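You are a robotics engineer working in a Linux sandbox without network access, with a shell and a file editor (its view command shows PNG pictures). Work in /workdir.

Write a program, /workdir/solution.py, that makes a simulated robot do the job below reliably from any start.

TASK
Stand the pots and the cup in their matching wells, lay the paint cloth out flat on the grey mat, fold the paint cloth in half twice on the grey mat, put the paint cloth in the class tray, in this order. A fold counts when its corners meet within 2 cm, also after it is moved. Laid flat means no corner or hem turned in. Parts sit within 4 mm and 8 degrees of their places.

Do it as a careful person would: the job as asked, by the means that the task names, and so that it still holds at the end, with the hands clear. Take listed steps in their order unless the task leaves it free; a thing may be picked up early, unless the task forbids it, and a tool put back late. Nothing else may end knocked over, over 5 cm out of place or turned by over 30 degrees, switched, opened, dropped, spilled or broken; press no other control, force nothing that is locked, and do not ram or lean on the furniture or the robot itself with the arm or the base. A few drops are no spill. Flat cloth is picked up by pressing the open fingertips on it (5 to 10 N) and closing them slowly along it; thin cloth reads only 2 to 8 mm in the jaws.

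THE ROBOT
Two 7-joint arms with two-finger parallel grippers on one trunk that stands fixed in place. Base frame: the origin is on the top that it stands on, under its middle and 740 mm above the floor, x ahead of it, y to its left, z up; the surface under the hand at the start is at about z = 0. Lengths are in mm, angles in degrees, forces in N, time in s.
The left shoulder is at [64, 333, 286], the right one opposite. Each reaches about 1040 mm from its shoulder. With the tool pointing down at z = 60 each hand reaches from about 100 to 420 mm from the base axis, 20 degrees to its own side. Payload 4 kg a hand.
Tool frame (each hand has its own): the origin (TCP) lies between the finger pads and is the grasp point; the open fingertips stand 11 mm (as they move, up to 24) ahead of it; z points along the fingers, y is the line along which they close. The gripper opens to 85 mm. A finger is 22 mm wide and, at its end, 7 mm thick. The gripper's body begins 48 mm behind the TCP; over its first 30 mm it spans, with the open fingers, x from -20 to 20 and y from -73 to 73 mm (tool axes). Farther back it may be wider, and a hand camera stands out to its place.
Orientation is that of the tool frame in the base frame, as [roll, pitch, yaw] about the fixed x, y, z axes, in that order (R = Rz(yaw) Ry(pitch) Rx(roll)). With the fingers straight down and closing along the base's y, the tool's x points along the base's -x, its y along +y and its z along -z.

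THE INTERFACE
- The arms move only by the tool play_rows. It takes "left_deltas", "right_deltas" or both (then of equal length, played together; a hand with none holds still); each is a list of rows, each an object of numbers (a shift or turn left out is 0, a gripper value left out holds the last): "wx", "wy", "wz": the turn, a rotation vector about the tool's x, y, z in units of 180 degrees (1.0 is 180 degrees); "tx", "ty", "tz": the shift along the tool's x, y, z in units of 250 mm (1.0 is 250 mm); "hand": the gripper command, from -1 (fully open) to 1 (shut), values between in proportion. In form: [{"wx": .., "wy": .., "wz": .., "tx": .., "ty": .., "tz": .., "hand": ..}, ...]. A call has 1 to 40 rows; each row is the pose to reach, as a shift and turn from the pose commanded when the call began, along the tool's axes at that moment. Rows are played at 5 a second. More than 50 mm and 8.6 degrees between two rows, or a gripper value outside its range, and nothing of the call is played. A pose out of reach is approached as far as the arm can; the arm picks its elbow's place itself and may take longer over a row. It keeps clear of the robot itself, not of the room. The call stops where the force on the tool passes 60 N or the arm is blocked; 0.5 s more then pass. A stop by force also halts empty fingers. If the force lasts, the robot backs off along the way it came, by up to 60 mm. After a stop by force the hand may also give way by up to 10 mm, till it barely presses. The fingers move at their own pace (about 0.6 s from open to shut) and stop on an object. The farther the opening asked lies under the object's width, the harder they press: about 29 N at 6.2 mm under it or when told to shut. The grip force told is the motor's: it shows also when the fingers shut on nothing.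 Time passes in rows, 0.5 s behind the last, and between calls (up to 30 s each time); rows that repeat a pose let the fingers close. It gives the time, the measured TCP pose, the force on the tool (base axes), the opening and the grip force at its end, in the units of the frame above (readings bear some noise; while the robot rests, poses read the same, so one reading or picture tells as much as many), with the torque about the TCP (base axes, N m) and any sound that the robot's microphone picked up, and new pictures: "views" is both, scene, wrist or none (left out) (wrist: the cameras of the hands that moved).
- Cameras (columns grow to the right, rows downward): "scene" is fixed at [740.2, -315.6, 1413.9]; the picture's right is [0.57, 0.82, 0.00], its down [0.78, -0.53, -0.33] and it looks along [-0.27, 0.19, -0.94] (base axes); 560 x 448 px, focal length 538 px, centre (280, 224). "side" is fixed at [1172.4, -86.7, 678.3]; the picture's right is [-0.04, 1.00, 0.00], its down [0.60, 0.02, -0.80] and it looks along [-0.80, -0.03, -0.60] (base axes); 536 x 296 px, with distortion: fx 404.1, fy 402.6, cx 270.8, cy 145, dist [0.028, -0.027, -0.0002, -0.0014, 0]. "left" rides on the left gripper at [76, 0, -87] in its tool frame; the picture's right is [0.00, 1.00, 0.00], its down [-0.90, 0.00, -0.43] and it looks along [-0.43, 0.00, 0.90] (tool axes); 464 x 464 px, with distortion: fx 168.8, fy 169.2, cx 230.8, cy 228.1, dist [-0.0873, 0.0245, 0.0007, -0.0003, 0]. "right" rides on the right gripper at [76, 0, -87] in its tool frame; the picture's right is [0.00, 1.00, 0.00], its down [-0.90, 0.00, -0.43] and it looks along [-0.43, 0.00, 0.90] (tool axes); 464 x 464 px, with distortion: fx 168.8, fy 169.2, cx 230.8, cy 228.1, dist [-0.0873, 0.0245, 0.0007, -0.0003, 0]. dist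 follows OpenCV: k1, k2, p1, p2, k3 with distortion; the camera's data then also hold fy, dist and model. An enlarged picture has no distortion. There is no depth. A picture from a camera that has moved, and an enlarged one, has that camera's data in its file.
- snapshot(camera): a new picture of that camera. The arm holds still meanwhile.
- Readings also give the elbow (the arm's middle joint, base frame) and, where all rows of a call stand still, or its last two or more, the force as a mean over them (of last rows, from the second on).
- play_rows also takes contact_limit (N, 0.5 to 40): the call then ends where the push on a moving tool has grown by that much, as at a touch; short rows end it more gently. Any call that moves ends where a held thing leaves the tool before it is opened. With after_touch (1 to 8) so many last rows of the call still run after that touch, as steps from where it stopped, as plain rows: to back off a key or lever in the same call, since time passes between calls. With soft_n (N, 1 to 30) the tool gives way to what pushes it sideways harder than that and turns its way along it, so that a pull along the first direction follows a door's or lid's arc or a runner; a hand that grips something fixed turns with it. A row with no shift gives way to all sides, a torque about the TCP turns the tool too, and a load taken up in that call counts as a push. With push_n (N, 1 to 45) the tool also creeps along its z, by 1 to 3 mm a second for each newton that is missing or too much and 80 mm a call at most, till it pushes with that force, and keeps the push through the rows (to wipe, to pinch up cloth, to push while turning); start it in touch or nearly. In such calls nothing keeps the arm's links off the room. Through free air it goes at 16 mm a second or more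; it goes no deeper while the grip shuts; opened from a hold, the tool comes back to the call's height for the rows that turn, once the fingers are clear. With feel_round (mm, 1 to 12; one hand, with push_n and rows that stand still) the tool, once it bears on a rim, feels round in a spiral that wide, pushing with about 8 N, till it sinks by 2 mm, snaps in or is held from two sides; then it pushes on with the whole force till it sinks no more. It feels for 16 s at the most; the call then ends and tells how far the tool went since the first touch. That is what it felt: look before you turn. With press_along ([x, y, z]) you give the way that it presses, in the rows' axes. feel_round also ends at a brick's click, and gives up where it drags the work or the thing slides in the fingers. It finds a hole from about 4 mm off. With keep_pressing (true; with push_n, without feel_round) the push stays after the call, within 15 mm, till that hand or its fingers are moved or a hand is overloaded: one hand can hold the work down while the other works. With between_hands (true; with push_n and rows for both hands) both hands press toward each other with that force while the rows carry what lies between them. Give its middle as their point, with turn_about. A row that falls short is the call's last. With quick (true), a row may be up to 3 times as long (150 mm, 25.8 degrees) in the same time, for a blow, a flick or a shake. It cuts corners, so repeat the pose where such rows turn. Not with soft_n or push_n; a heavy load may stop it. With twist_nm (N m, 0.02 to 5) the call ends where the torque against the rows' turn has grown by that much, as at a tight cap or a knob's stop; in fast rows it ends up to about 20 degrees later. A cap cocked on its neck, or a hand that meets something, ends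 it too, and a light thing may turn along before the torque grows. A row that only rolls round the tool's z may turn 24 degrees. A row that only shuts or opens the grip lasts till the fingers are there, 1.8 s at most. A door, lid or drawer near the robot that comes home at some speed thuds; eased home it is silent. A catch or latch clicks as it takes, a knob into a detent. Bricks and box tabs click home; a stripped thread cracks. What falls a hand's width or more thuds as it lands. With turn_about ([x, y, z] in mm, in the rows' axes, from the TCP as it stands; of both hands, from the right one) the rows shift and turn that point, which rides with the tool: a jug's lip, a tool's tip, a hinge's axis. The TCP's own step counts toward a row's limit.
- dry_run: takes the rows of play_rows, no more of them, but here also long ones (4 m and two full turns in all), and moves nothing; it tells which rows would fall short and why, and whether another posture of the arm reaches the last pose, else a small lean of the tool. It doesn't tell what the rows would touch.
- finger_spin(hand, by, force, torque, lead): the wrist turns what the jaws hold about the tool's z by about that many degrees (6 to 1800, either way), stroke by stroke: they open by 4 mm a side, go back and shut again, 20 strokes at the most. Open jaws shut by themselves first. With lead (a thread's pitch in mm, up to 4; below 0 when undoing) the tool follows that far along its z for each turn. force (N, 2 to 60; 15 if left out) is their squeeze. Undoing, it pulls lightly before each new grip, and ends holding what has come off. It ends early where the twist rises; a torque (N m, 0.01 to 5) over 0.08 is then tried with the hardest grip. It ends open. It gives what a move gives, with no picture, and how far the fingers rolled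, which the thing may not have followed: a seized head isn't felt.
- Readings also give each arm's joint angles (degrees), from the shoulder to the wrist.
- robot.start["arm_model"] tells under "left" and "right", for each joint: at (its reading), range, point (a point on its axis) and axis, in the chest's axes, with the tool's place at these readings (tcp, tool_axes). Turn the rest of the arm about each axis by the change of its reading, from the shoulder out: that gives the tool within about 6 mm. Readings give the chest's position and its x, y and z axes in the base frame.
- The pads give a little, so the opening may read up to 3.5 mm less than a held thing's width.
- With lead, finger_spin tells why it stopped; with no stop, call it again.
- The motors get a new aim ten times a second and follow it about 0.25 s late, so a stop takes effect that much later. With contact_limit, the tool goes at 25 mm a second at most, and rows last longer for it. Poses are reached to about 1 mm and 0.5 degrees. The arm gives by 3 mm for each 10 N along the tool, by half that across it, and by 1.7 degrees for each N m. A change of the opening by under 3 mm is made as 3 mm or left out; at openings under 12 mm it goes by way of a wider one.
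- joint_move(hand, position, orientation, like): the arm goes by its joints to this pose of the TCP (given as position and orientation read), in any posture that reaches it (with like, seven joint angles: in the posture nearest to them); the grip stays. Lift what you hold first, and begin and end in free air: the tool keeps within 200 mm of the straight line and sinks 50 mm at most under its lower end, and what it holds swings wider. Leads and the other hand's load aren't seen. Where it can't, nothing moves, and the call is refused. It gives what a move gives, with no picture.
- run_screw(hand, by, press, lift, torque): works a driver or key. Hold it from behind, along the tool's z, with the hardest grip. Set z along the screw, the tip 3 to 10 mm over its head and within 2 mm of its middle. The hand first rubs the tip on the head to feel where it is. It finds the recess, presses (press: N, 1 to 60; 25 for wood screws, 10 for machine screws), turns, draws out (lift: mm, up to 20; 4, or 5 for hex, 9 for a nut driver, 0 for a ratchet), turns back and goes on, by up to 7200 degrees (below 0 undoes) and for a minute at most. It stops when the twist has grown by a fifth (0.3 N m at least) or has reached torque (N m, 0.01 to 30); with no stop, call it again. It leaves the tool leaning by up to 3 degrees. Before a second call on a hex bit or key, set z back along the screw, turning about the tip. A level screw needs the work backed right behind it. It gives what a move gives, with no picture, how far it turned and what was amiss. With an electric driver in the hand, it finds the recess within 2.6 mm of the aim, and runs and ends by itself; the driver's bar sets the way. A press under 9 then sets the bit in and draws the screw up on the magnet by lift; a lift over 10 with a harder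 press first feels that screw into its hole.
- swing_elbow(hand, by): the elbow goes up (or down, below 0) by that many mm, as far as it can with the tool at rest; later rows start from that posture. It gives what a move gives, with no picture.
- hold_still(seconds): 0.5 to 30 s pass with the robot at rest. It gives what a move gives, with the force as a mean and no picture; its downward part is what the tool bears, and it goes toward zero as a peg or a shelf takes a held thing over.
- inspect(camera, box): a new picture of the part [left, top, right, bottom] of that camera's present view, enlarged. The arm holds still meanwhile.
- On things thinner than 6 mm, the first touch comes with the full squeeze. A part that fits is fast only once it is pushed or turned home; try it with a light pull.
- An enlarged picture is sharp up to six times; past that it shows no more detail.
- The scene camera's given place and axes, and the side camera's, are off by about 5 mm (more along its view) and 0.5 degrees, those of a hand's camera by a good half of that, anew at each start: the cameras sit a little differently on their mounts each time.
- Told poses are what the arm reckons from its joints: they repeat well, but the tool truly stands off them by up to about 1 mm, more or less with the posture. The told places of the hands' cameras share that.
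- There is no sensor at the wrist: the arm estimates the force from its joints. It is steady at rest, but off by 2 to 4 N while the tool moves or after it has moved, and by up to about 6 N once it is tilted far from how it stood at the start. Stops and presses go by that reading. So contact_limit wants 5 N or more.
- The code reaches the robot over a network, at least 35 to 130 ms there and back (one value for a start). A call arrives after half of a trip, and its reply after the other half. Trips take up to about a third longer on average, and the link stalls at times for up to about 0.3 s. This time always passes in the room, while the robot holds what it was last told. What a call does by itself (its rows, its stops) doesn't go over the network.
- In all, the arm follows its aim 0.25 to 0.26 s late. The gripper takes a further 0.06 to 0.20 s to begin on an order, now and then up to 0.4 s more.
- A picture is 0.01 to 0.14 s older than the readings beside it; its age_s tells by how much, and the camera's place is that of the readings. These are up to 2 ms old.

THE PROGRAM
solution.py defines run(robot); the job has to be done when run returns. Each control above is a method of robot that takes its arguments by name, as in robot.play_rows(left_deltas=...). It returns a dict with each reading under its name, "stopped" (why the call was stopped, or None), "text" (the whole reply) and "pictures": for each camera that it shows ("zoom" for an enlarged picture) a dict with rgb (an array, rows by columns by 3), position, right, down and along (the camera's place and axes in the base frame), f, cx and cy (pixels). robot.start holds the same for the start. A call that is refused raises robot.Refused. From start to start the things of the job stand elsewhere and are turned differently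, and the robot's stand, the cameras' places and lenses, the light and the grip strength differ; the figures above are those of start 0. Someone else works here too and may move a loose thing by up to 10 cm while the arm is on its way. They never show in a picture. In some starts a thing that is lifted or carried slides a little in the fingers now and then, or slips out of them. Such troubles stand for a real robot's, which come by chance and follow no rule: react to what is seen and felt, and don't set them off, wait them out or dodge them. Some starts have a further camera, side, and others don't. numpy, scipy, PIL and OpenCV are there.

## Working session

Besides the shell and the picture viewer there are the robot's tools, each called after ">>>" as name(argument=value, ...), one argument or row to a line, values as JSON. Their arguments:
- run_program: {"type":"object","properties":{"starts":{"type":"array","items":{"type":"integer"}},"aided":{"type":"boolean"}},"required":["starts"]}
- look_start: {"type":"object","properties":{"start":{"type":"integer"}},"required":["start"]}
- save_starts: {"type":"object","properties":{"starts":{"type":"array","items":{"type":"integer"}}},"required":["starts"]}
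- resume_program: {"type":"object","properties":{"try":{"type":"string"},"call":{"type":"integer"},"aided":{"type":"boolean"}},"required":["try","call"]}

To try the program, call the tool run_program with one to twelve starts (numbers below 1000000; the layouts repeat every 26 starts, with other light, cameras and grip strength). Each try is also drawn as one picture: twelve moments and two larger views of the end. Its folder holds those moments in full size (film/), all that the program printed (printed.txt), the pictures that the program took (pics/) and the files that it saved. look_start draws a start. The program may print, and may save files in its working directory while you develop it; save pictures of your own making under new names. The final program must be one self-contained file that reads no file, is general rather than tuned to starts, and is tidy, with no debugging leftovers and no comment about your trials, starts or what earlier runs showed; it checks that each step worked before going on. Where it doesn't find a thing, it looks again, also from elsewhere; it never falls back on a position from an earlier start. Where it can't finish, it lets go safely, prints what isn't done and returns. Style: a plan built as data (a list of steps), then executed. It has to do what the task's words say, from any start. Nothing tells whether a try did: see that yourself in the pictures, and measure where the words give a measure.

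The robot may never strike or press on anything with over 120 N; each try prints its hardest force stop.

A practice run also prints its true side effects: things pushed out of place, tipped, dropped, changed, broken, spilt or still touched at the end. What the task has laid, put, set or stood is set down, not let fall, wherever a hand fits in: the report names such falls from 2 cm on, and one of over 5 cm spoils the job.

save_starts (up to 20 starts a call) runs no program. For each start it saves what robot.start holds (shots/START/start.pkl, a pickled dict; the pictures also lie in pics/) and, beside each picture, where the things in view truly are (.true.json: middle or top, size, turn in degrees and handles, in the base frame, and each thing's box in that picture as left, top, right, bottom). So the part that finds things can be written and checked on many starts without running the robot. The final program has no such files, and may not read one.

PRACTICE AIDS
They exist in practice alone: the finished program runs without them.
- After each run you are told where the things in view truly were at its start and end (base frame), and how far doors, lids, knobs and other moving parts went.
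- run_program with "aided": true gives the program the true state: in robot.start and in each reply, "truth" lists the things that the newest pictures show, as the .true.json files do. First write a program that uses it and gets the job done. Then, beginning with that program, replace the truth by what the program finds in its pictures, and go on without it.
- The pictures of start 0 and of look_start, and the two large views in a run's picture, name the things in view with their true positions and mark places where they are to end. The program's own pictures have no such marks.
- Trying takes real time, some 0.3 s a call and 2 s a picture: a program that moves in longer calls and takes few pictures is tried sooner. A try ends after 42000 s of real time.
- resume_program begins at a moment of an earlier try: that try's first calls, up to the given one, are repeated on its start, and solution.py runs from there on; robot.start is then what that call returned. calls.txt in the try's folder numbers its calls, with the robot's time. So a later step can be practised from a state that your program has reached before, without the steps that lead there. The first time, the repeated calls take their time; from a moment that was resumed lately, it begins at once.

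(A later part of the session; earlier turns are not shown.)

```bash
cd /workdir && ls && ls src runs && wc -l src/* && cat build.sh
```

```text
build.sh
dev.py
lg.py
mont.py
pics
runs
shots
solution.py
src
start0
t1.py
t2.py
t3.py
t4.py
t5.py
t6.py
t7.py
tile.py
v
runs:
003_start0
004_start0
005_start10
005_start2
005_start22
005_start7
006_start11
006_start22
007_start1
007_start10
007_start11
007_start13
007_start15
007_start19
007_start22
007_start23
007_start24
007_start25
007_start4
007_start7

src:
a_motion.py
b_camera.py
c_rigid.py
d_pots.py
e1.py
e2.py
e3.py
e4.py
old_c_rigid.txt
old_d_pots.txt
x_base.py
x_dev.py
  249 src/a_motion.py
  121 src/b_camera.py
  239 src/c_rigid.py
  436 src/d_pots.py
   18 src/e1.py
   14 src/e2.py
   15 src/e3.py
    8 src/e4.py
  167 src/old_c_rigid.txt
  293 src/old_d_pots.txt
   61 src/x_base.py
   22 src/x_dev.py
 1643 total
#!/bin/sh
cd /workdir/src && cat a_motion.py b_camera.py c_rigid.py d_pots.py $(ls f_*.py g_*.py 2>/dev/null) x_dev.py $1.py > ../solution.py && cd .. && python3 -c "import solution"
```

```bash
cd /workdir && cat src/a_motion.py src/b_camera.py
```

```text
import collections
import copy
import functools
import itertools
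import math

import cv2
import numpy as np
from scipy import ndimage, optimize
from scipy.spatial.transform import Rotation

HANDS = ("left", "right")
SHOULDER = {"left": np.array([60.0, 330.0, 286.0]), "right": np.array([60.0, -330.0, 286.0])}
UPPER_ARM, FOREARM, WRIST_TO_TCP = 421.0, 314.0, 309.5
FINGERS_DOWN = np.diag([-1.0, 1.0, -1.0])
FULL_GAP = 85.0
ROWS_PER_S = 5


def norm(v):
    return float(np.linalg.norm(v))


def unit(v):
    v = np.asarray(v, float)
    return v / max(norm(v), 1e-9)


def heading(v):
    return math.degrees(math.atan2(v[1], v[0]))


def along(degrees):
    return np.array([math.cos(math.radians(degrees)), math.sin(math.radians(degrees))])


def wrap(degrees):
    return (degrees + 180.0) % 360.0 - 180.0


def at(xy, z):
    return np.array([xy[0], xy[1], z], float)


def tip_ahead(gap):
    """How far the fingertips stand ahead of the TCP at this opening."""
    return 24.3 - 57.2 * (1 - math.sqrt(1 - (gap / 114.3 - 0.09) ** 2))


class Pose:
    """A tool pose: the fingers point down, turned by yaw, then leant over.

    At yaw 0 the jaws close along y and the camera is on the -x side. Yaw is not wrapped, so
    that it also tells how the wrist is wound. lean is a level vector in degrees that points
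    to where the wrist leans."""

    def __init__(self, p, yaw, lean=(0.0, 0.0)):
        self.p, self.yaw, self.lean = np.array(p, float), float(yaw), np.array(lean, float)

    @property
    def axes(self):
        tilt = Rotation.from_rotvec([-self.lean[1], self.lean[0], 0.0], degrees=True)
        return (tilt * Rotation.from_euler("z", self.yaw, degrees=True)).as_matrix() @ FINGERS_DOWN

    def but(self, p=None, z=None, yaw=None, lean=None):
        p = self.p if p is None else p
        return Pose(p if z is None else at(p, z), self.yaw if yaw is None else yaw,
                    self.lean if lean is None else lean)

    def shifted(self, by):
        return self.but(p=self.p + by)

    def toward(self, other, share):
        return Pose(self.p + (other.p - self.p) * share, self.yaw + (other.yaw - self.yaw) * share,
                    self.lean + (other.lean - self.lean) * share)


def azimuth(hand, pose):
    return heading(pose.p - WRIST_TO_TCP * pose.axes[:, 2] - SHOULDER[hand])


def wound(hand, pose):
    """The same pose, with the winding of the yaw that the wrist's range allows."""
    base = azimuth(hand, pose)
    return pose.but(yaw=base + (pose.yaw - base) % 360.0)


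def posture(hand, pose):
    """Joint angles with the elbow up, and the degrees to spare at the tightest joint."""
    axes = pose.axes
    tool = axes[:, 2]
    reach = pose.p - WRIST_TO_TCP * tool - SHOULDER[hand]
    span = norm(reach)
    cosine = (span ** 2 - UPPER_ARM ** 2 - FOREARM ** 2) / (2 * UPPER_ARM * FOREARM)
    if abs(cosine) >= 1:
        return None, -abs(span - 490.0) / 5
    elbow = math.acos(cosine)
    shoulder = math.acos(reach[2] / span) - math.atan2(FOREARM * math.sin(elbow), UPPER_ARM + FOREARM * cosine)
    out = unit(at(reach, 0))
    side = np.cross([0, 0, 1], out)
    fore = out * math.sin(shoulder + elbow) + at((0, 0), math.cos(shoulder + elbow))
    hinge = unit(np.cross(fore, tool))
    twist = math.degrees(math.atan2(np.cross(side, hinge) @ fore, side @ hinge))
    bend = math.degrees(math.acos(np.clip(fore @ tool, -1, 1)))
    roll = math.degrees(math.atan2(np.cross(hinge, -axes[:, 1]) @ tool, -hinge @ axes[:, 1]))
    expected = heading(out) + 180.0 - pose.yaw
    roll = expected + wrap(roll - expected)
    sign = 1 if hand == "left" else -1
    joints = [-sign * heading(out), math.degrees(shoulder), 0.0, math.degrees(elbow), sign * twist, bend, sign * roll]
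    spare = min(145 - joints[3], joints[3] - 12, 117 - bend, bend, 175 - abs(roll), 175 - abs(twist))
    return joints, spare


def swing(hand, start, end):
    """Poses from start to end that take the wrist round the arm's base, with the lean turning along."""
    def polar(pose):
        wrist = (pose.p - WRIST_TO_TCP * pose.axes[:, 2] - SHOULDER[hand])[:2]
        lean = [pose.lean @ along(pose.yaw), pose.lean @ along(pose.yaw + 90)]
        return np.array([norm(wrist), heading(wrist), pose.p[2], pose.yaw, *lean])

    a, b = polar(start), polar(end)
    count = 1 + int(max(abs(b[1] - a[1]) / 15, abs(b[3] - a[3]) / 40))
    poses = []
    for k in range(1, count + 1):
        radius, bearing, z, yaw, ahead, aside = a + (b - a) * k / count
        pose = Pose((0, 0, 0), yaw, ahead * along(yaw) + aside * along(yaw + 90))
        wrist = SHOULDER[hand][:2] + radius * along(bearing)
        poses.append(pose.but(p=wrist + WRIST_TO_TCP * pose.axes[:2, 2], z=z))
    return poses


class Trouble(Exception):
    """A step that can't be done."""


class Rig:
    """Moves the two arms through poses in the base frame."""

    def __init__(self, robot):
        self.robot = robot
        self.now = robot.start
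        self.aim = {}
        self.mount = {hand: np.zeros(6) for hand in HANDS}

    def call(self, name, **arguments):
        reply = getattr(self.robot, name)(**arguments)
        if "left_position" in reply:
            self.now = reply
        return reply

    def pose(self, hand):
        axes = Rotation.from_euler("xyz", self.now[hand + "_orientation"], degrees=True).as_matrix()
        up = -axes[:, 2]
        pose = Pose(self.now[hand + "_position"], 0.0, unit(up[:2]) * math.degrees(math.acos(min(up[2], 1.0))))
        yaw = heading((pose.axes @ FINGERS_DOWN).T @ -axes[:, 0])
        roll = self.now[hand + "_joint angles"][6] * (1 if hand == "left" else -1)
        expected = azimuth(hand, pose.but(yaw=yaw)) + 180.0 - roll
        return pose.but(yaw=expected + wrap(yaw - expected))

    def gap(self, hand):
        return self.now[hand + "_finger_gap"]

    def origin(self, hand):
        """The commanded pose: the reading, unless the hand was left pressing on something."""
        return self.aim.get(hand) or self.pose(hand)

    def rows(self, hand, track):
        start = self.origin(hand)
        back = start.axes.T
        rows = []
        for pose, gap in track:
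            shift = back @ (pose.p - start.p) / 250.0
            turn = Rotation.from_matrix(back @ pose.axes).as_rotvec() / math.pi
            row = dict(zip(("tx", "ty", "tz", "wx", "wy", "wz"), map(float, [*shift, *turn])))
            if gap is not None:
                row["hand"] = float(np.clip(1 - 2 * gap / FULL_GAP, -1, 1))
            rows.append(row)
        return rows

    def play(self, tracks, pressing=False, **options):
        """Plays a (pose, gap) for each row; returns why it was stopped, or None."""
        for first in range(0, len(next(iter(tracks.values()))), 40):
            parts = {hand: track[first:first + 40] for hand, track in tracks.items()}
            reply = self.call("play_rows", **{h + "_deltas": self.rows(h, t) for h, t in parts.items()}, **options)
            for hand, part in parts.items():
                self.aim[hand] = part[-1][0] if pressing and not reply["stopped"] else None
            trace(self, tracks)  #D
            if reply["stopped"]:
                return reply["stopped"]
        return None

    def tracks(self, ways, speed, gap=None, turn_rate=40.0):
        """Rows through each hand's list of poses, with the hands in step."""
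        here = {hand: self.origin(hand) for hand in ways}
        tracks = {hand: [] for hand in ways}
        for stage in zip(*ways.values()):
            goal = dict(zip(ways, stage))
            seconds = max(max(norm(goal[h].p - here[h].p) / speed,
                              math.hypot(goal[h].yaw - here[h].yaw, norm(goal[h].lean - here[h].lean)) / turn_rate)
                          for h in ways)
            count = max(1, math.ceil(seconds * ROWS_PER_S))
            for hand in ways:
                tracks[hand] += [(here[hand].toward(goal[hand], (k + 1) / count), gap) for k in range(count)]
            here = goal
        return tracks

    def move(self, ways, speed=220.0, gap=None, rest=0, **options):
        ways = {hand: way if isinstance(way, list) else [way] for hand, way in ways.items()}
        tracks = self.tracks(ways, speed, gap)
        return self.play({hand: track + track[-1:] * rest for hand, track in tracks.items()}, **options)

    def jump(self, hand, pose, like=None):
        """Goes by the joints to a pose, with the elbow up."""
        self.call("joint_move", hand=hand, position=[float(v) for v in pose.p],
                  orientation=[float(v) for v in Rotation.from_matrix(pose.axes).as_euler("xyz", degrees=True)],
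                  like=[float(v) for v in (like or posture(hand, pose)[0])])
        self.aim[hand] = None

    def reset_elbow(self, hand, pose):
        """If the elbow has wandered to the side, goes to a pose in free air with it up again."""
        if abs(self.now[hand + "_joint angles"][2]) < 22:
            return False
        here = self.pose(hand)
        self.move({hand: here.but(z=max(here.p[2], 220))})
        try:
            self.jump(hand, pose)
        except self.robot.Refused as why:
            log("   jump refused", why)  #D
            return False
        trace(self, [hand], "elbow")  #D
        return True

    def reachable(self, ways):
        """Whether the robot itself finds every pose of these ways in reach and clear of its body."""
        rows = {hand + "_deltas": self.rows(hand, [(pose, None) for pose in way]) for hand, way in ways.items()}
        try:
            text = self.call("dry_run", **rows)["text"]
            log("   dry:", text[:150])  #D
            return "fall short" not in text
        except self.robot.Refused as why:
            log("   dry refused", why)  #D
            return False

    def view(self, camera):
        """The camera's picture from the last call, or else a new one."""
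        picture = (self.now.get("pictures") or {}).get(camera)
        picture = picture or self.call("snapshot", camera=camera)["pictures"][camera]
        return View(picture, self.gap(camera)).remounted(self.mount[camera]) if camera in HANDS else View(picture)


WOOD = np.array([166.0, 136.0, 97.0])


def ramp(value, zero, one):
    return np.clip((value - zero) / (one - zero), 0.0, 1.0)


class View:
    """One picture with its camera."""

    def __init__(self, picture, gap=None):
        self.rgb = np.asarray(picture["rgb"]).astype(np.float32)
        self.position = np.array(picture["position"], float)
        self.axes = np.array([picture["right"], picture["down"], picture["along"]], float)
        self.focal = np.array([picture["f"], picture.get("fy") or picture["f"]], float)
        self.centre = np.array([picture["cx"], picture["cy"]], float)
        self.dist = np.array(picture["dist"] if picture.get("dist") is not None else np.zeros(5), float)
        self.clear = np.ones(self.rgb.shape[:2], np.float32)
        if gap is not None:
            self.clear[self.fingers(gap)] = 0

    def fingers(self, gap):
        """The part of a hand camera's picture that its own gripper covers at this opening."""
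        rows, columns = np.indices(self.rgb.shape[:2])
        across = np.abs(columns - self.centre[0]) / self.focal[0]
        pad = gap / 252.0
        edge = np.interp(across, (pad - 0.03, pad - 0.02, pad + 0.11, pad + 0.25, pad + 0.5, 1.4),
                         (0.6, 0.08, 0.08, 0.31, 0.35, 0.85))
        return (rows - self.centre[1]) / self.focal[1] > edge

    def remounted(self, error):
        """This view with the camera shifted (mm) and turned (degrees) along its own axes."""
        view = copy.copy(self)
        view.position = self.position + error[:3] @ self.axes
        view.axes = Rotation.from_rotvec(error[3:], degrees=True).as_matrix().T @ self.axes
        return view

    def pixels(self, points):
        """Where points of the base frame show; far outside for points behind the camera."""
        local = (np.asarray(points, float) - self.position) @ self.axes.T
        depth = np.maximum(local[..., 2], 1e-3)
        x, y = local[..., 0] / depth, local[..., 1] / depth
        r2 = np.minimum(x * x + y * y, 9.0)
        k1, k2, p1, p2, k3 = self.dist
        radial = 1 + r2 * (k1 + r2 * (k2 + r2 * k3))
        bent = np.stack([x * radial + 2 * p1 * x * y + p2 * (r2 + 2 * x * x),
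                         y * radial + p1 * (r2 + 2 * y * y) + 2 * p2 * x * y], -1)
        return np.clip(bent * self.focal + self.centre - 0.5, -5000, 5000)

    def sample(self, image, points):
        """The image's values at a two-dimensional array of points, 0 where they don't show."""
        pixels = self.pixels(points).astype(np.float32)
        return cv2.remap(image, pixels[..., 0], pixels[..., 1], cv2.INTER_LINEAR, borderValue=0)

    def shade(self):
        return np.log(self.rgb + 20.0)

    def tones(self):
        """Logarithms of red and of blue over green, and of the brightness, balanced on the wood."""
        rgb = cv2.GaussianBlur(self.rgb, (0, 0), 0.6) + 6.0
        table = Grid((0, -500), (620, 300), 8.0).points()
        seen = self.sample(rgb, table)[self.sample(self.clear, table) > 0.99]
        red, blue = seen[:, 0] / seen[:, 1], seen[:, 2] / seen[:, 1]
        wood = seen[(red > 1.08) & (red < 1.45) & (blue > 0.55) & (blue < 0.83)]
        if len(wood) > 100:
            rgb = rgb * ((WOOD + 6.0) / np.median(wood, axis=0)).astype(np.float32)
        r, g, b = np.log(rgb).transpose(2, 0, 1)
        return r - g, b - g, g - np.float32(math.log(WOOD[1] + 6.0))

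    def paints(self):
        """For each paint, how much each pixel looks like it."""
        red, blue, light = self.tones
        level = np.clip(128 + 80 * light * self.clear, 0, 255).astype(np.uint8)
        light = light - np.clip((cv2.medianBlur(level, 121) - np.float32(128)) / 80, -0.6, 0.3)
        plain = ramp(np.abs(red), 0.17, 0.10) * ramp(blue, -0.24, -0.15) * ramp(blue, 0.30, 0.20)
        dull = ramp(red, -0.17, -0.10) * ramp(red, 0.40, 0.30) * ramp(blue, -0.48, -0.38) * ramp(blue, 0.30, 0.20)
        return {"white": plain * ramp(blue, -0.13, -0.07) * ramp(light, 0.12, 0.32),
                "black": np.maximum(plain * ramp(light, -0.15, -0.30), dull * ramp(light, -0.55, -0.80)),
                "yellow": ramp(red, 0.26, 0.16) * ramp(red, -0.20, -0.12) * ramp(blue + red, -0.30, -0.44),
                "red": ramp(red, 0.48, 0.70),
                "blue": ramp(blue, 0.22, 0.42),
                "green": ramp(red, -0.12, -0.25) * ramp(blue, -0.02, -0.12),
                "teal": ramp(red, -0.35, -0.55) * ramp(blue, -0.15, -0.08) * ramp(blue, 0.35, 0.25),
                "beige": (ramp(red, 0.15, 0.10) * ramp(red, -0.06, -0.02) * ramp(blue, -0.06, -0.10)
                          * ramp(blue, -0.45, -0.38))}


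class Grid:
    """A level raster in the base frame: rows run along x, columns along y."""

    def __init__(self, low, high, step):
        self.low, self.step = np.array(low, float), step
        self.x, self.y = np.meshgrid(np.arange(low[0], high[0], step), np.arange(low[1], high[1], step), indexing="ij")

    @classmethod
    def around(cls, centre, radius, step):
        return cls(np.asarray(centre)[:2] - radius, np.asarray(centre)[:2] + radius, step)

    def points(self, z=0.0):
        return np.stack([self.x, self.y, np.full(self.x.shape, float(z))], -1)

    def place(self, cells):
        return self.low + np.asarray(cells, float) * self.step

    def cell(self, xy):
        return (np.asarray(xy, float)[..., :2] - self.low) / self.step

    def peak(self, score):
        cell = np.unravel_index(np.argmax(score), score.shape)
        return self.place(cell), float(score[cell])

    def ring_mean(self, image, outer, inner=-1.0):
        reach = int(outer / self.step)
        distance = np.hypot(*np.mgrid[-reach:reach + 1, -reach:reach + 1]) * self.step
        kernel = ((distance <= outer) & (distance > inner)).astype(np.float32)
        return cv2.filter2D(image, -1, kernel / kernel.sum(), borderType=cv2.BORDER_CONSTANT)
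```

```bash
cd /workdir && cat src/c_rigid.py
```

```text
Vessel = collections.namedtuple("Vessel", "name paint foot rim height profile mouth squeeze")
Lie = collections.namedtuple("Lie", "centre axis score")
POTS = [Vessel(paint + " pot", paint, 13.6, 14.7, 44.0, ((0.79, 0.80), (13.6, 14.7)), 0.0, 6.5)
        for paint in ("black", "blue", "red", "yellow", "white")]
CUP = Vessel("cup", "green", 18.0, 22.3, 60.0, ((0.0, 1.0), (18.0, 22.3)), 20.0, 4.8)
UP = np.array([0.0, 0.0, 1.0])
TABLE = ((-100.0, -640.0), (720.0, 540.0))


class Tray:
    """The class tray. Its own axes: u from the wells to the open part, v along the wells."""

    TOP, FLOOR = 20.0, 6.0
    DOTS = np.array([(-68.0, -51.8 + 38.0 * k) for k in range(5)])
    POT_WELLS = DOTS - (24.0, 0.0)
    CUP_WELL = np.array([-90.0, -93.4])
    BAY, BAY_SIZE = np.array([27.0, 0.0]), np.array([174.0, 234.0])

    def __init__(self, centre, yaw, paints):
        self.centre, self.yaw, self.paints = np.array(centre, float), float(yaw), list(paints)

    @property
    def axes(self):
        return np.array([along(self.yaw), along(self.yaw + 90)])

    def place(self, uv):
        return self.centre + np.asarray(uv, float) @ self.axes

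    def local(self, xy):
        return (np.asarray(xy, float)[..., :2] - self.centre) @ self.axes.T

    def well(self, vessel):
        return self.place(self.CUP_WELL if vessel is CUP else self.POT_WELLS[self.paints.index(vessel.paint)])

    def dots(self):
        return np.column_stack([self.place(self.DOTS), np.full(5, self.TOP)])


def find_tray(views):
    """The tray by its row of five painted wells and the dots beside them, or None."""
    grid = Grid((150, -700), (700, 0), 3.0)
    paints = [pot.paint for pot in POTS]
    wells, dots = {}, {}
    for paint in paints:
        wells[paint] = np.zeros(grid.x.shape, np.float32)
        dots[paint] = np.zeros(grid.x.shape, np.float32)
        for view in views:
            seen = view.paints[paint] * view.clear
            floor = view.sample(seen, grid.points(Tray.FLOOR + 2))
            top = view.sample(seen, grid.points(Tray.TOP))
            wells[paint] += np.maximum(grid.ring_mean(floor, 9) - 2 * grid.ring_mean(floor, 26, 20), 0)
            dots[paint] += np.maximum(grid.ring_mean(top, 3.1) - 2 * grid.ring_mean(top, 12, 8), 0)
    best = (0.0, None)
    for yaw in np.arange(-45.0, 45.1, 2.5):
        axes = Tray((0, 0), yaw, paints).axes
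        middle = Tray.POT_WELLS[2]

        def moved(image, uv):
            return ndimage.shift(image, -np.round((uv - middle) @ axes / grid.step), order=0)

        marks = np.array([[np.sqrt(moved(wells[p], well) + moved(dots[p], dot)) for p in paints]
                          for well, dot in zip(Tray.POT_WELLS, Tray.DOTS)])
        place, score = grid.peak(marks.max(axis=1).sum(axis=0))
        if score > best[0]:
            row, column = np.round(grid.cell(place)).astype(int)
            fit = marks[:, :, row, column]
            order = optimize.linear_sum_assignment(-fit)[1]
            if np.sort(fit[range(5), order])[1] > 0.35:
                best = (score, Tray(place - middle @ axes, yaw, [paints[k] for k in order]))
    return best[1]


def vessel_map(view, vessel, grid):
    """How well this vessel, standing at each place of the grid, matches the view."""
    seen = view.paints[vessel.paint] * view.clear
    top = view.sample(seen, grid.points(vessel.height))
    body = view.sample(seen, grid.points(vessel.height / 2))
    inside = 0.75 * grid.ring_mean(top, vessel.rim - 2) + 0.25 * grid.ring_mean(body, vessel.foot - 4)
    beside = grid.ring_mean(top, vessel.rim + 12, vessel.rim + 4)
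    sides = grid.ring_mean(body, vessel.rim + 30, vessel.rim + 20)
    sides += grid.ring_mean(view.sample(view.paints["teal"], grid.points(vessel.height)), 60, 20)
    return np.maximum(inside - 0.4 * beside - 1.5 * np.maximum(beside - 0.3, 0) - 2 * np.maximum(sides - 0.15, 0), 0)


def find_vessel(views, vessel, grid, barred):
    """The likeliest place of a standing vessel outside the barred circles, and how sure that is."""
    maps = [ndimage.maximum_filter(vessel_map(view, vessel, grid), 3) for view in views]
    looks = sum(view.sample(view.clear, grid.points(vessel.height)) for view in views)
    score = (np.max(maps, axis=0) + sum(maps)) / (1 + np.maximum(looks, 1))
    for x, y, radius in barred:
        score[np.hypot(grid.x - x, grid.y - y) < radius] = 0
    return grid.peak(cv2.blur(score, (3, 3)))


def find_dots(view, tray, reach):
    """The pixels of those of the tray's dots that show near where they are expected."""
    found = {}
    for k, (dot, paint) in enumerate(zip(tray.dots(), tray.paints)):
        grid = Grid.around(dot, reach + 14, 0.5)
        points = grid.points(Tray.TOP)
        seen = view.sample(view.paints[paint] * view.clear, points)
        score = grid.ring_mean(seen, 3.0) - grid.ring_mean(seen, 8.0, 6.0)
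        place, sure = grid.peak(score * (np.hypot(grid.x - dot[0], grid.y - dot[1]) < reach))
        if sure < 0.6:
            continue
        colour = view.sample(view.rgb, points)
        for _ in range(2):
            distance = np.hypot(grid.x - place[0], grid.y - place[1])
            wood = np.median(colour[(distance > 5.8) & (distance < 7.0)], axis=0)
            tint = np.median(colour[distance < 2.5], axis=0) - wood
            weight = ramp((colour - wood) @ tint / (tint @ tint), 0.25, 0.75) * (distance < 6.5)
            place = np.array([(weight * grid.x).sum(), (weight * grid.y).sum()]) / max(weight.sum(), 1e-6)
        if 35 < weight.sum() * grid.step ** 2 < 85:
            found[k] = view.pixels(at(place, Tray.TOP))
    return found


def fit_tray(tray, sightings, with_mount):
    """The tray that fits the dots seen, the camera's error on its mount, and the worst miss in pixels."""
    def parts(x):
        return Tray(x[:2], x[2], tray.paints), (x[3:] if with_mount else np.zeros(6))

    def misses(x):
        fitted, error = parts(x)
        return np.concatenate([view.remounted(error).pixels(fitted.dots()[k]) - pixel
                               for view, dots in sightings for k, pixel in dots.items()])

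    def cost(x):
        return np.concatenate([misses(x) / 0.25, parts(x)[1] / (3.0, 3.0, 3.0, 0.3, 0.3, 0.3)])

    x = optimize.least_squares(cost, [*tray.centre, tray.yaw] + [0.0] * 6 * with_mount, loss="soft_l1").x
    return *parts(x), float(np.abs(misses(x)).max())


def outline(view, vessel, centres, axes):
    """The pixels round the vessel for each of many poses, and which of them are in sight."""
    def rows(values):
        return np.broadcast_to(values, (len(centres), np.shape(values)[-1]))

    toward = view.position - centres
    level = (toward * axes).sum(axis=1, keepdims=True)
    distance = np.linalg.norm(toward - level * axes, axis=1, keepdims=True) + 1e-6
    front = (toward - level * axes) / distance
    level = level + vessel.height / 2
    ratio = (vessel.foot + (vessel.rim - vessel.foot) * level / vessel.height) / distance
    side = np.arccos(np.clip(ratio, -1, 1))
    up, sweep = np.linspace(0.03, 0.97, 14), np.linspace(0.03, 0.97, 16)
    radius = np.interp(up, *vessel.profile)
    top_end = np.where(level > vessel.height, 2 * np.pi - side, -side)
    foot_end = np.where(level < 0, side - 2 * np.pi, side)
    parts = [(side + 0 * up, radius, up, ratio < 1),
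             (side + (top_end - side) * sweep, vessel.rim + 0 * sweep, 1 + 0 * sweep, (ratio < 1) | (level > 0)),
             (-side + 0 * up, radius[::-1], up[::-1], ratio < 1),
             (-side + (foot_end + side) * sweep, vessel.foot + 0 * sweep, 0 * sweep, (ratio < 1) | (level < 0))]
    if vessel.mouth:
        parts.append((np.linspace(0, 6.0, 22), np.full(22, vessel.mouth), np.ones(22), level > vessel.height + 10))
    curves = []
    for angle, reach, share, shown in parts:
        angle, reach, share = (rows(values)[..., None] for values in (angle, reach, share))
        points = (centres[:, None] + (share - 0.5) * vessel.height * axes[:, None]
                  + reach * (np.cos(angle) * front[:, None] + np.sin(angle) * np.cross(axes, front)[:, None]))
        curves.append((view.pixels(points), shown))
    return curves


def agreement(view, vessel, centres, axes, width):
    """How well the vessel's outline lies on edges of the view, with its paint inside, in each pose."""
    def read(image, pixels):
        pixels = pixels.astype(np.float32)
        return cv2.remap(image, pixels[..., 0], pixels[..., 1], cv2.INTER_LINEAR, borderValue=0)

    middle = view.pixels(centres)[:, None]
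    paint, total, length = view.paints[vessel.paint], 0.0, 0.0
    for number, (pixels, shown) in enumerate(outline(view, vessel, centres, axes)):
        step = np.gradient(pixels, axis=1)
        size = np.linalg.norm(step, axis=2) + 1e-6
        normal = step[..., ::-1] * (1, -1) / size[..., None]
        normal *= width * np.sign((normal * (pixels - middle)).sum(axis=2, keepdims=True))
        inner, outer = pixels - normal, pixels + normal
        value = np.sqrt(np.linalg.norm(read(view.shade, inner) - read(view.shade, outer), axis=2))
        if number < 4:
            value += 0.25 * (read(paint, inner) + read(paint, (pixels + middle) / 2) - 2 * read(paint, pixels + 2 * normal))
        weight = size * shown
        total += (weight * np.where(read(view.clear, pixels) > 0.99, value, 0.45)).sum(axis=1)
        length += weight.sum(axis=1)
    return total / length


def fit_vessel(views, vessel, centre, axis, spread, rounds=9):
    """The centre and axis that agree best with the views, near the given ones, and that agreement.

    spread tells how far to search: level, in height, and in the axis' direction."""
    chance = np.random.default_rng(0)
    for scale in 0.62 ** np.arange(rounds):
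        centres = centre + chance.normal(size=(240, 3)) * (spread[0], spread[0], spread[1]) * scale
        axes = axis + chance.normal(size=(240, 3)) * spread[2] * scale
        axes /= np.linalg.norm(axes, axis=1, keepdims=True)
        score = np.mean([agreement(view, vessel, centres, axes, max(1.0, 3.5 * scale)) for view in views], axis=0)
        best = np.argsort(-score)[:8]
        centre, axis = centres[best].mean(axis=0), unit(axes[best].mean(axis=0))
    return Lie(centre, axis, float(score[best[0]]))


def lid_step(views, lie):
    """How much more a pot's outline steps out at the end its axis points to than at the other."""
    places = np.concatenate([first + np.arange(5.0) for first in (-19.5, -8.0, 4.0, 15.5)])
    shifts, radii = np.meshgrid(places, np.arange(10.5, 17.5, 0.2))
    steps = []
    for view, sign in itertools.product(views, (-1, 1)):
        toward = view.position - lie.centre
        front = toward - (toward @ lie.axis) * lie.axis
        if norm(front) > 45:
            out = unit(sign * np.cross(lie.axis, unit(front)) + unit(front) * 14.0 / norm(front))
            shade = view.sample(view.shade, lie.centre + shifts[..., None] * lie.axis + radii[..., None] * out)
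            edges = np.linalg.norm(np.gradient(shade, axis=0), axis=2).reshape(len(radii), 4, -1).mean(axis=2)
            found = radii[np.argmax(edges, axis=0), 0]
            steps += [found[3] - found[2], found[1] - found[0]]
    return float(np.sum([step for step in steps if abs(step) < 2]))


def fit_any_lie(views, vessel, near):
    """The pose of a vessel that may stand, lean or lie, from close views from several sides."""
    grid = Grid.around(near, 70, 2.0)

    def blob(z):
        seen = [view.sample(view.paints[vessel.paint] * view.clear, grid.points(z)) for view in views]
        place, score = grid.peak(sum(grid.ring_mean(s, vessel.rim + 3) - grid.ring_mean(s, 50, 38) for s in seen))
        return score, at(place, z)

    centre = max(map(blob, range(16, 90, 6)), key=lambda found: found[0])[1]
    ways = [UP, -UP] + [unit(at(along(a), rise)) for a in range(0, 360, 45) for rise in (0.0, 1.0)]
    starts = [(centre, way) for way in ways] + [(centre - vessel.height / 3 * UP, UP)]
    fits = sorted((fit_vessel(views, vessel, *start, (8, 8, 0.25), 6) for start in starts), key=lambda fit: -fit.score)
    best = max((fit_vessel(views, vessel, fit.centre, sign * fit.axis, (1.5, 2, 0.08), 7)
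                for fit in fits[:3] for sign in (1, -1)), key=lambda fit: fit.score)
    if not vessel.mouth and lid_step(views, best) < (0 if abs(best.axis[2]) < 0.9 else -1.5 * best.axis[2]):
        best = fit_vessel(views, vessel, best.centre, -best.axis, (1, 1, 0.05), 6)
    return best
```

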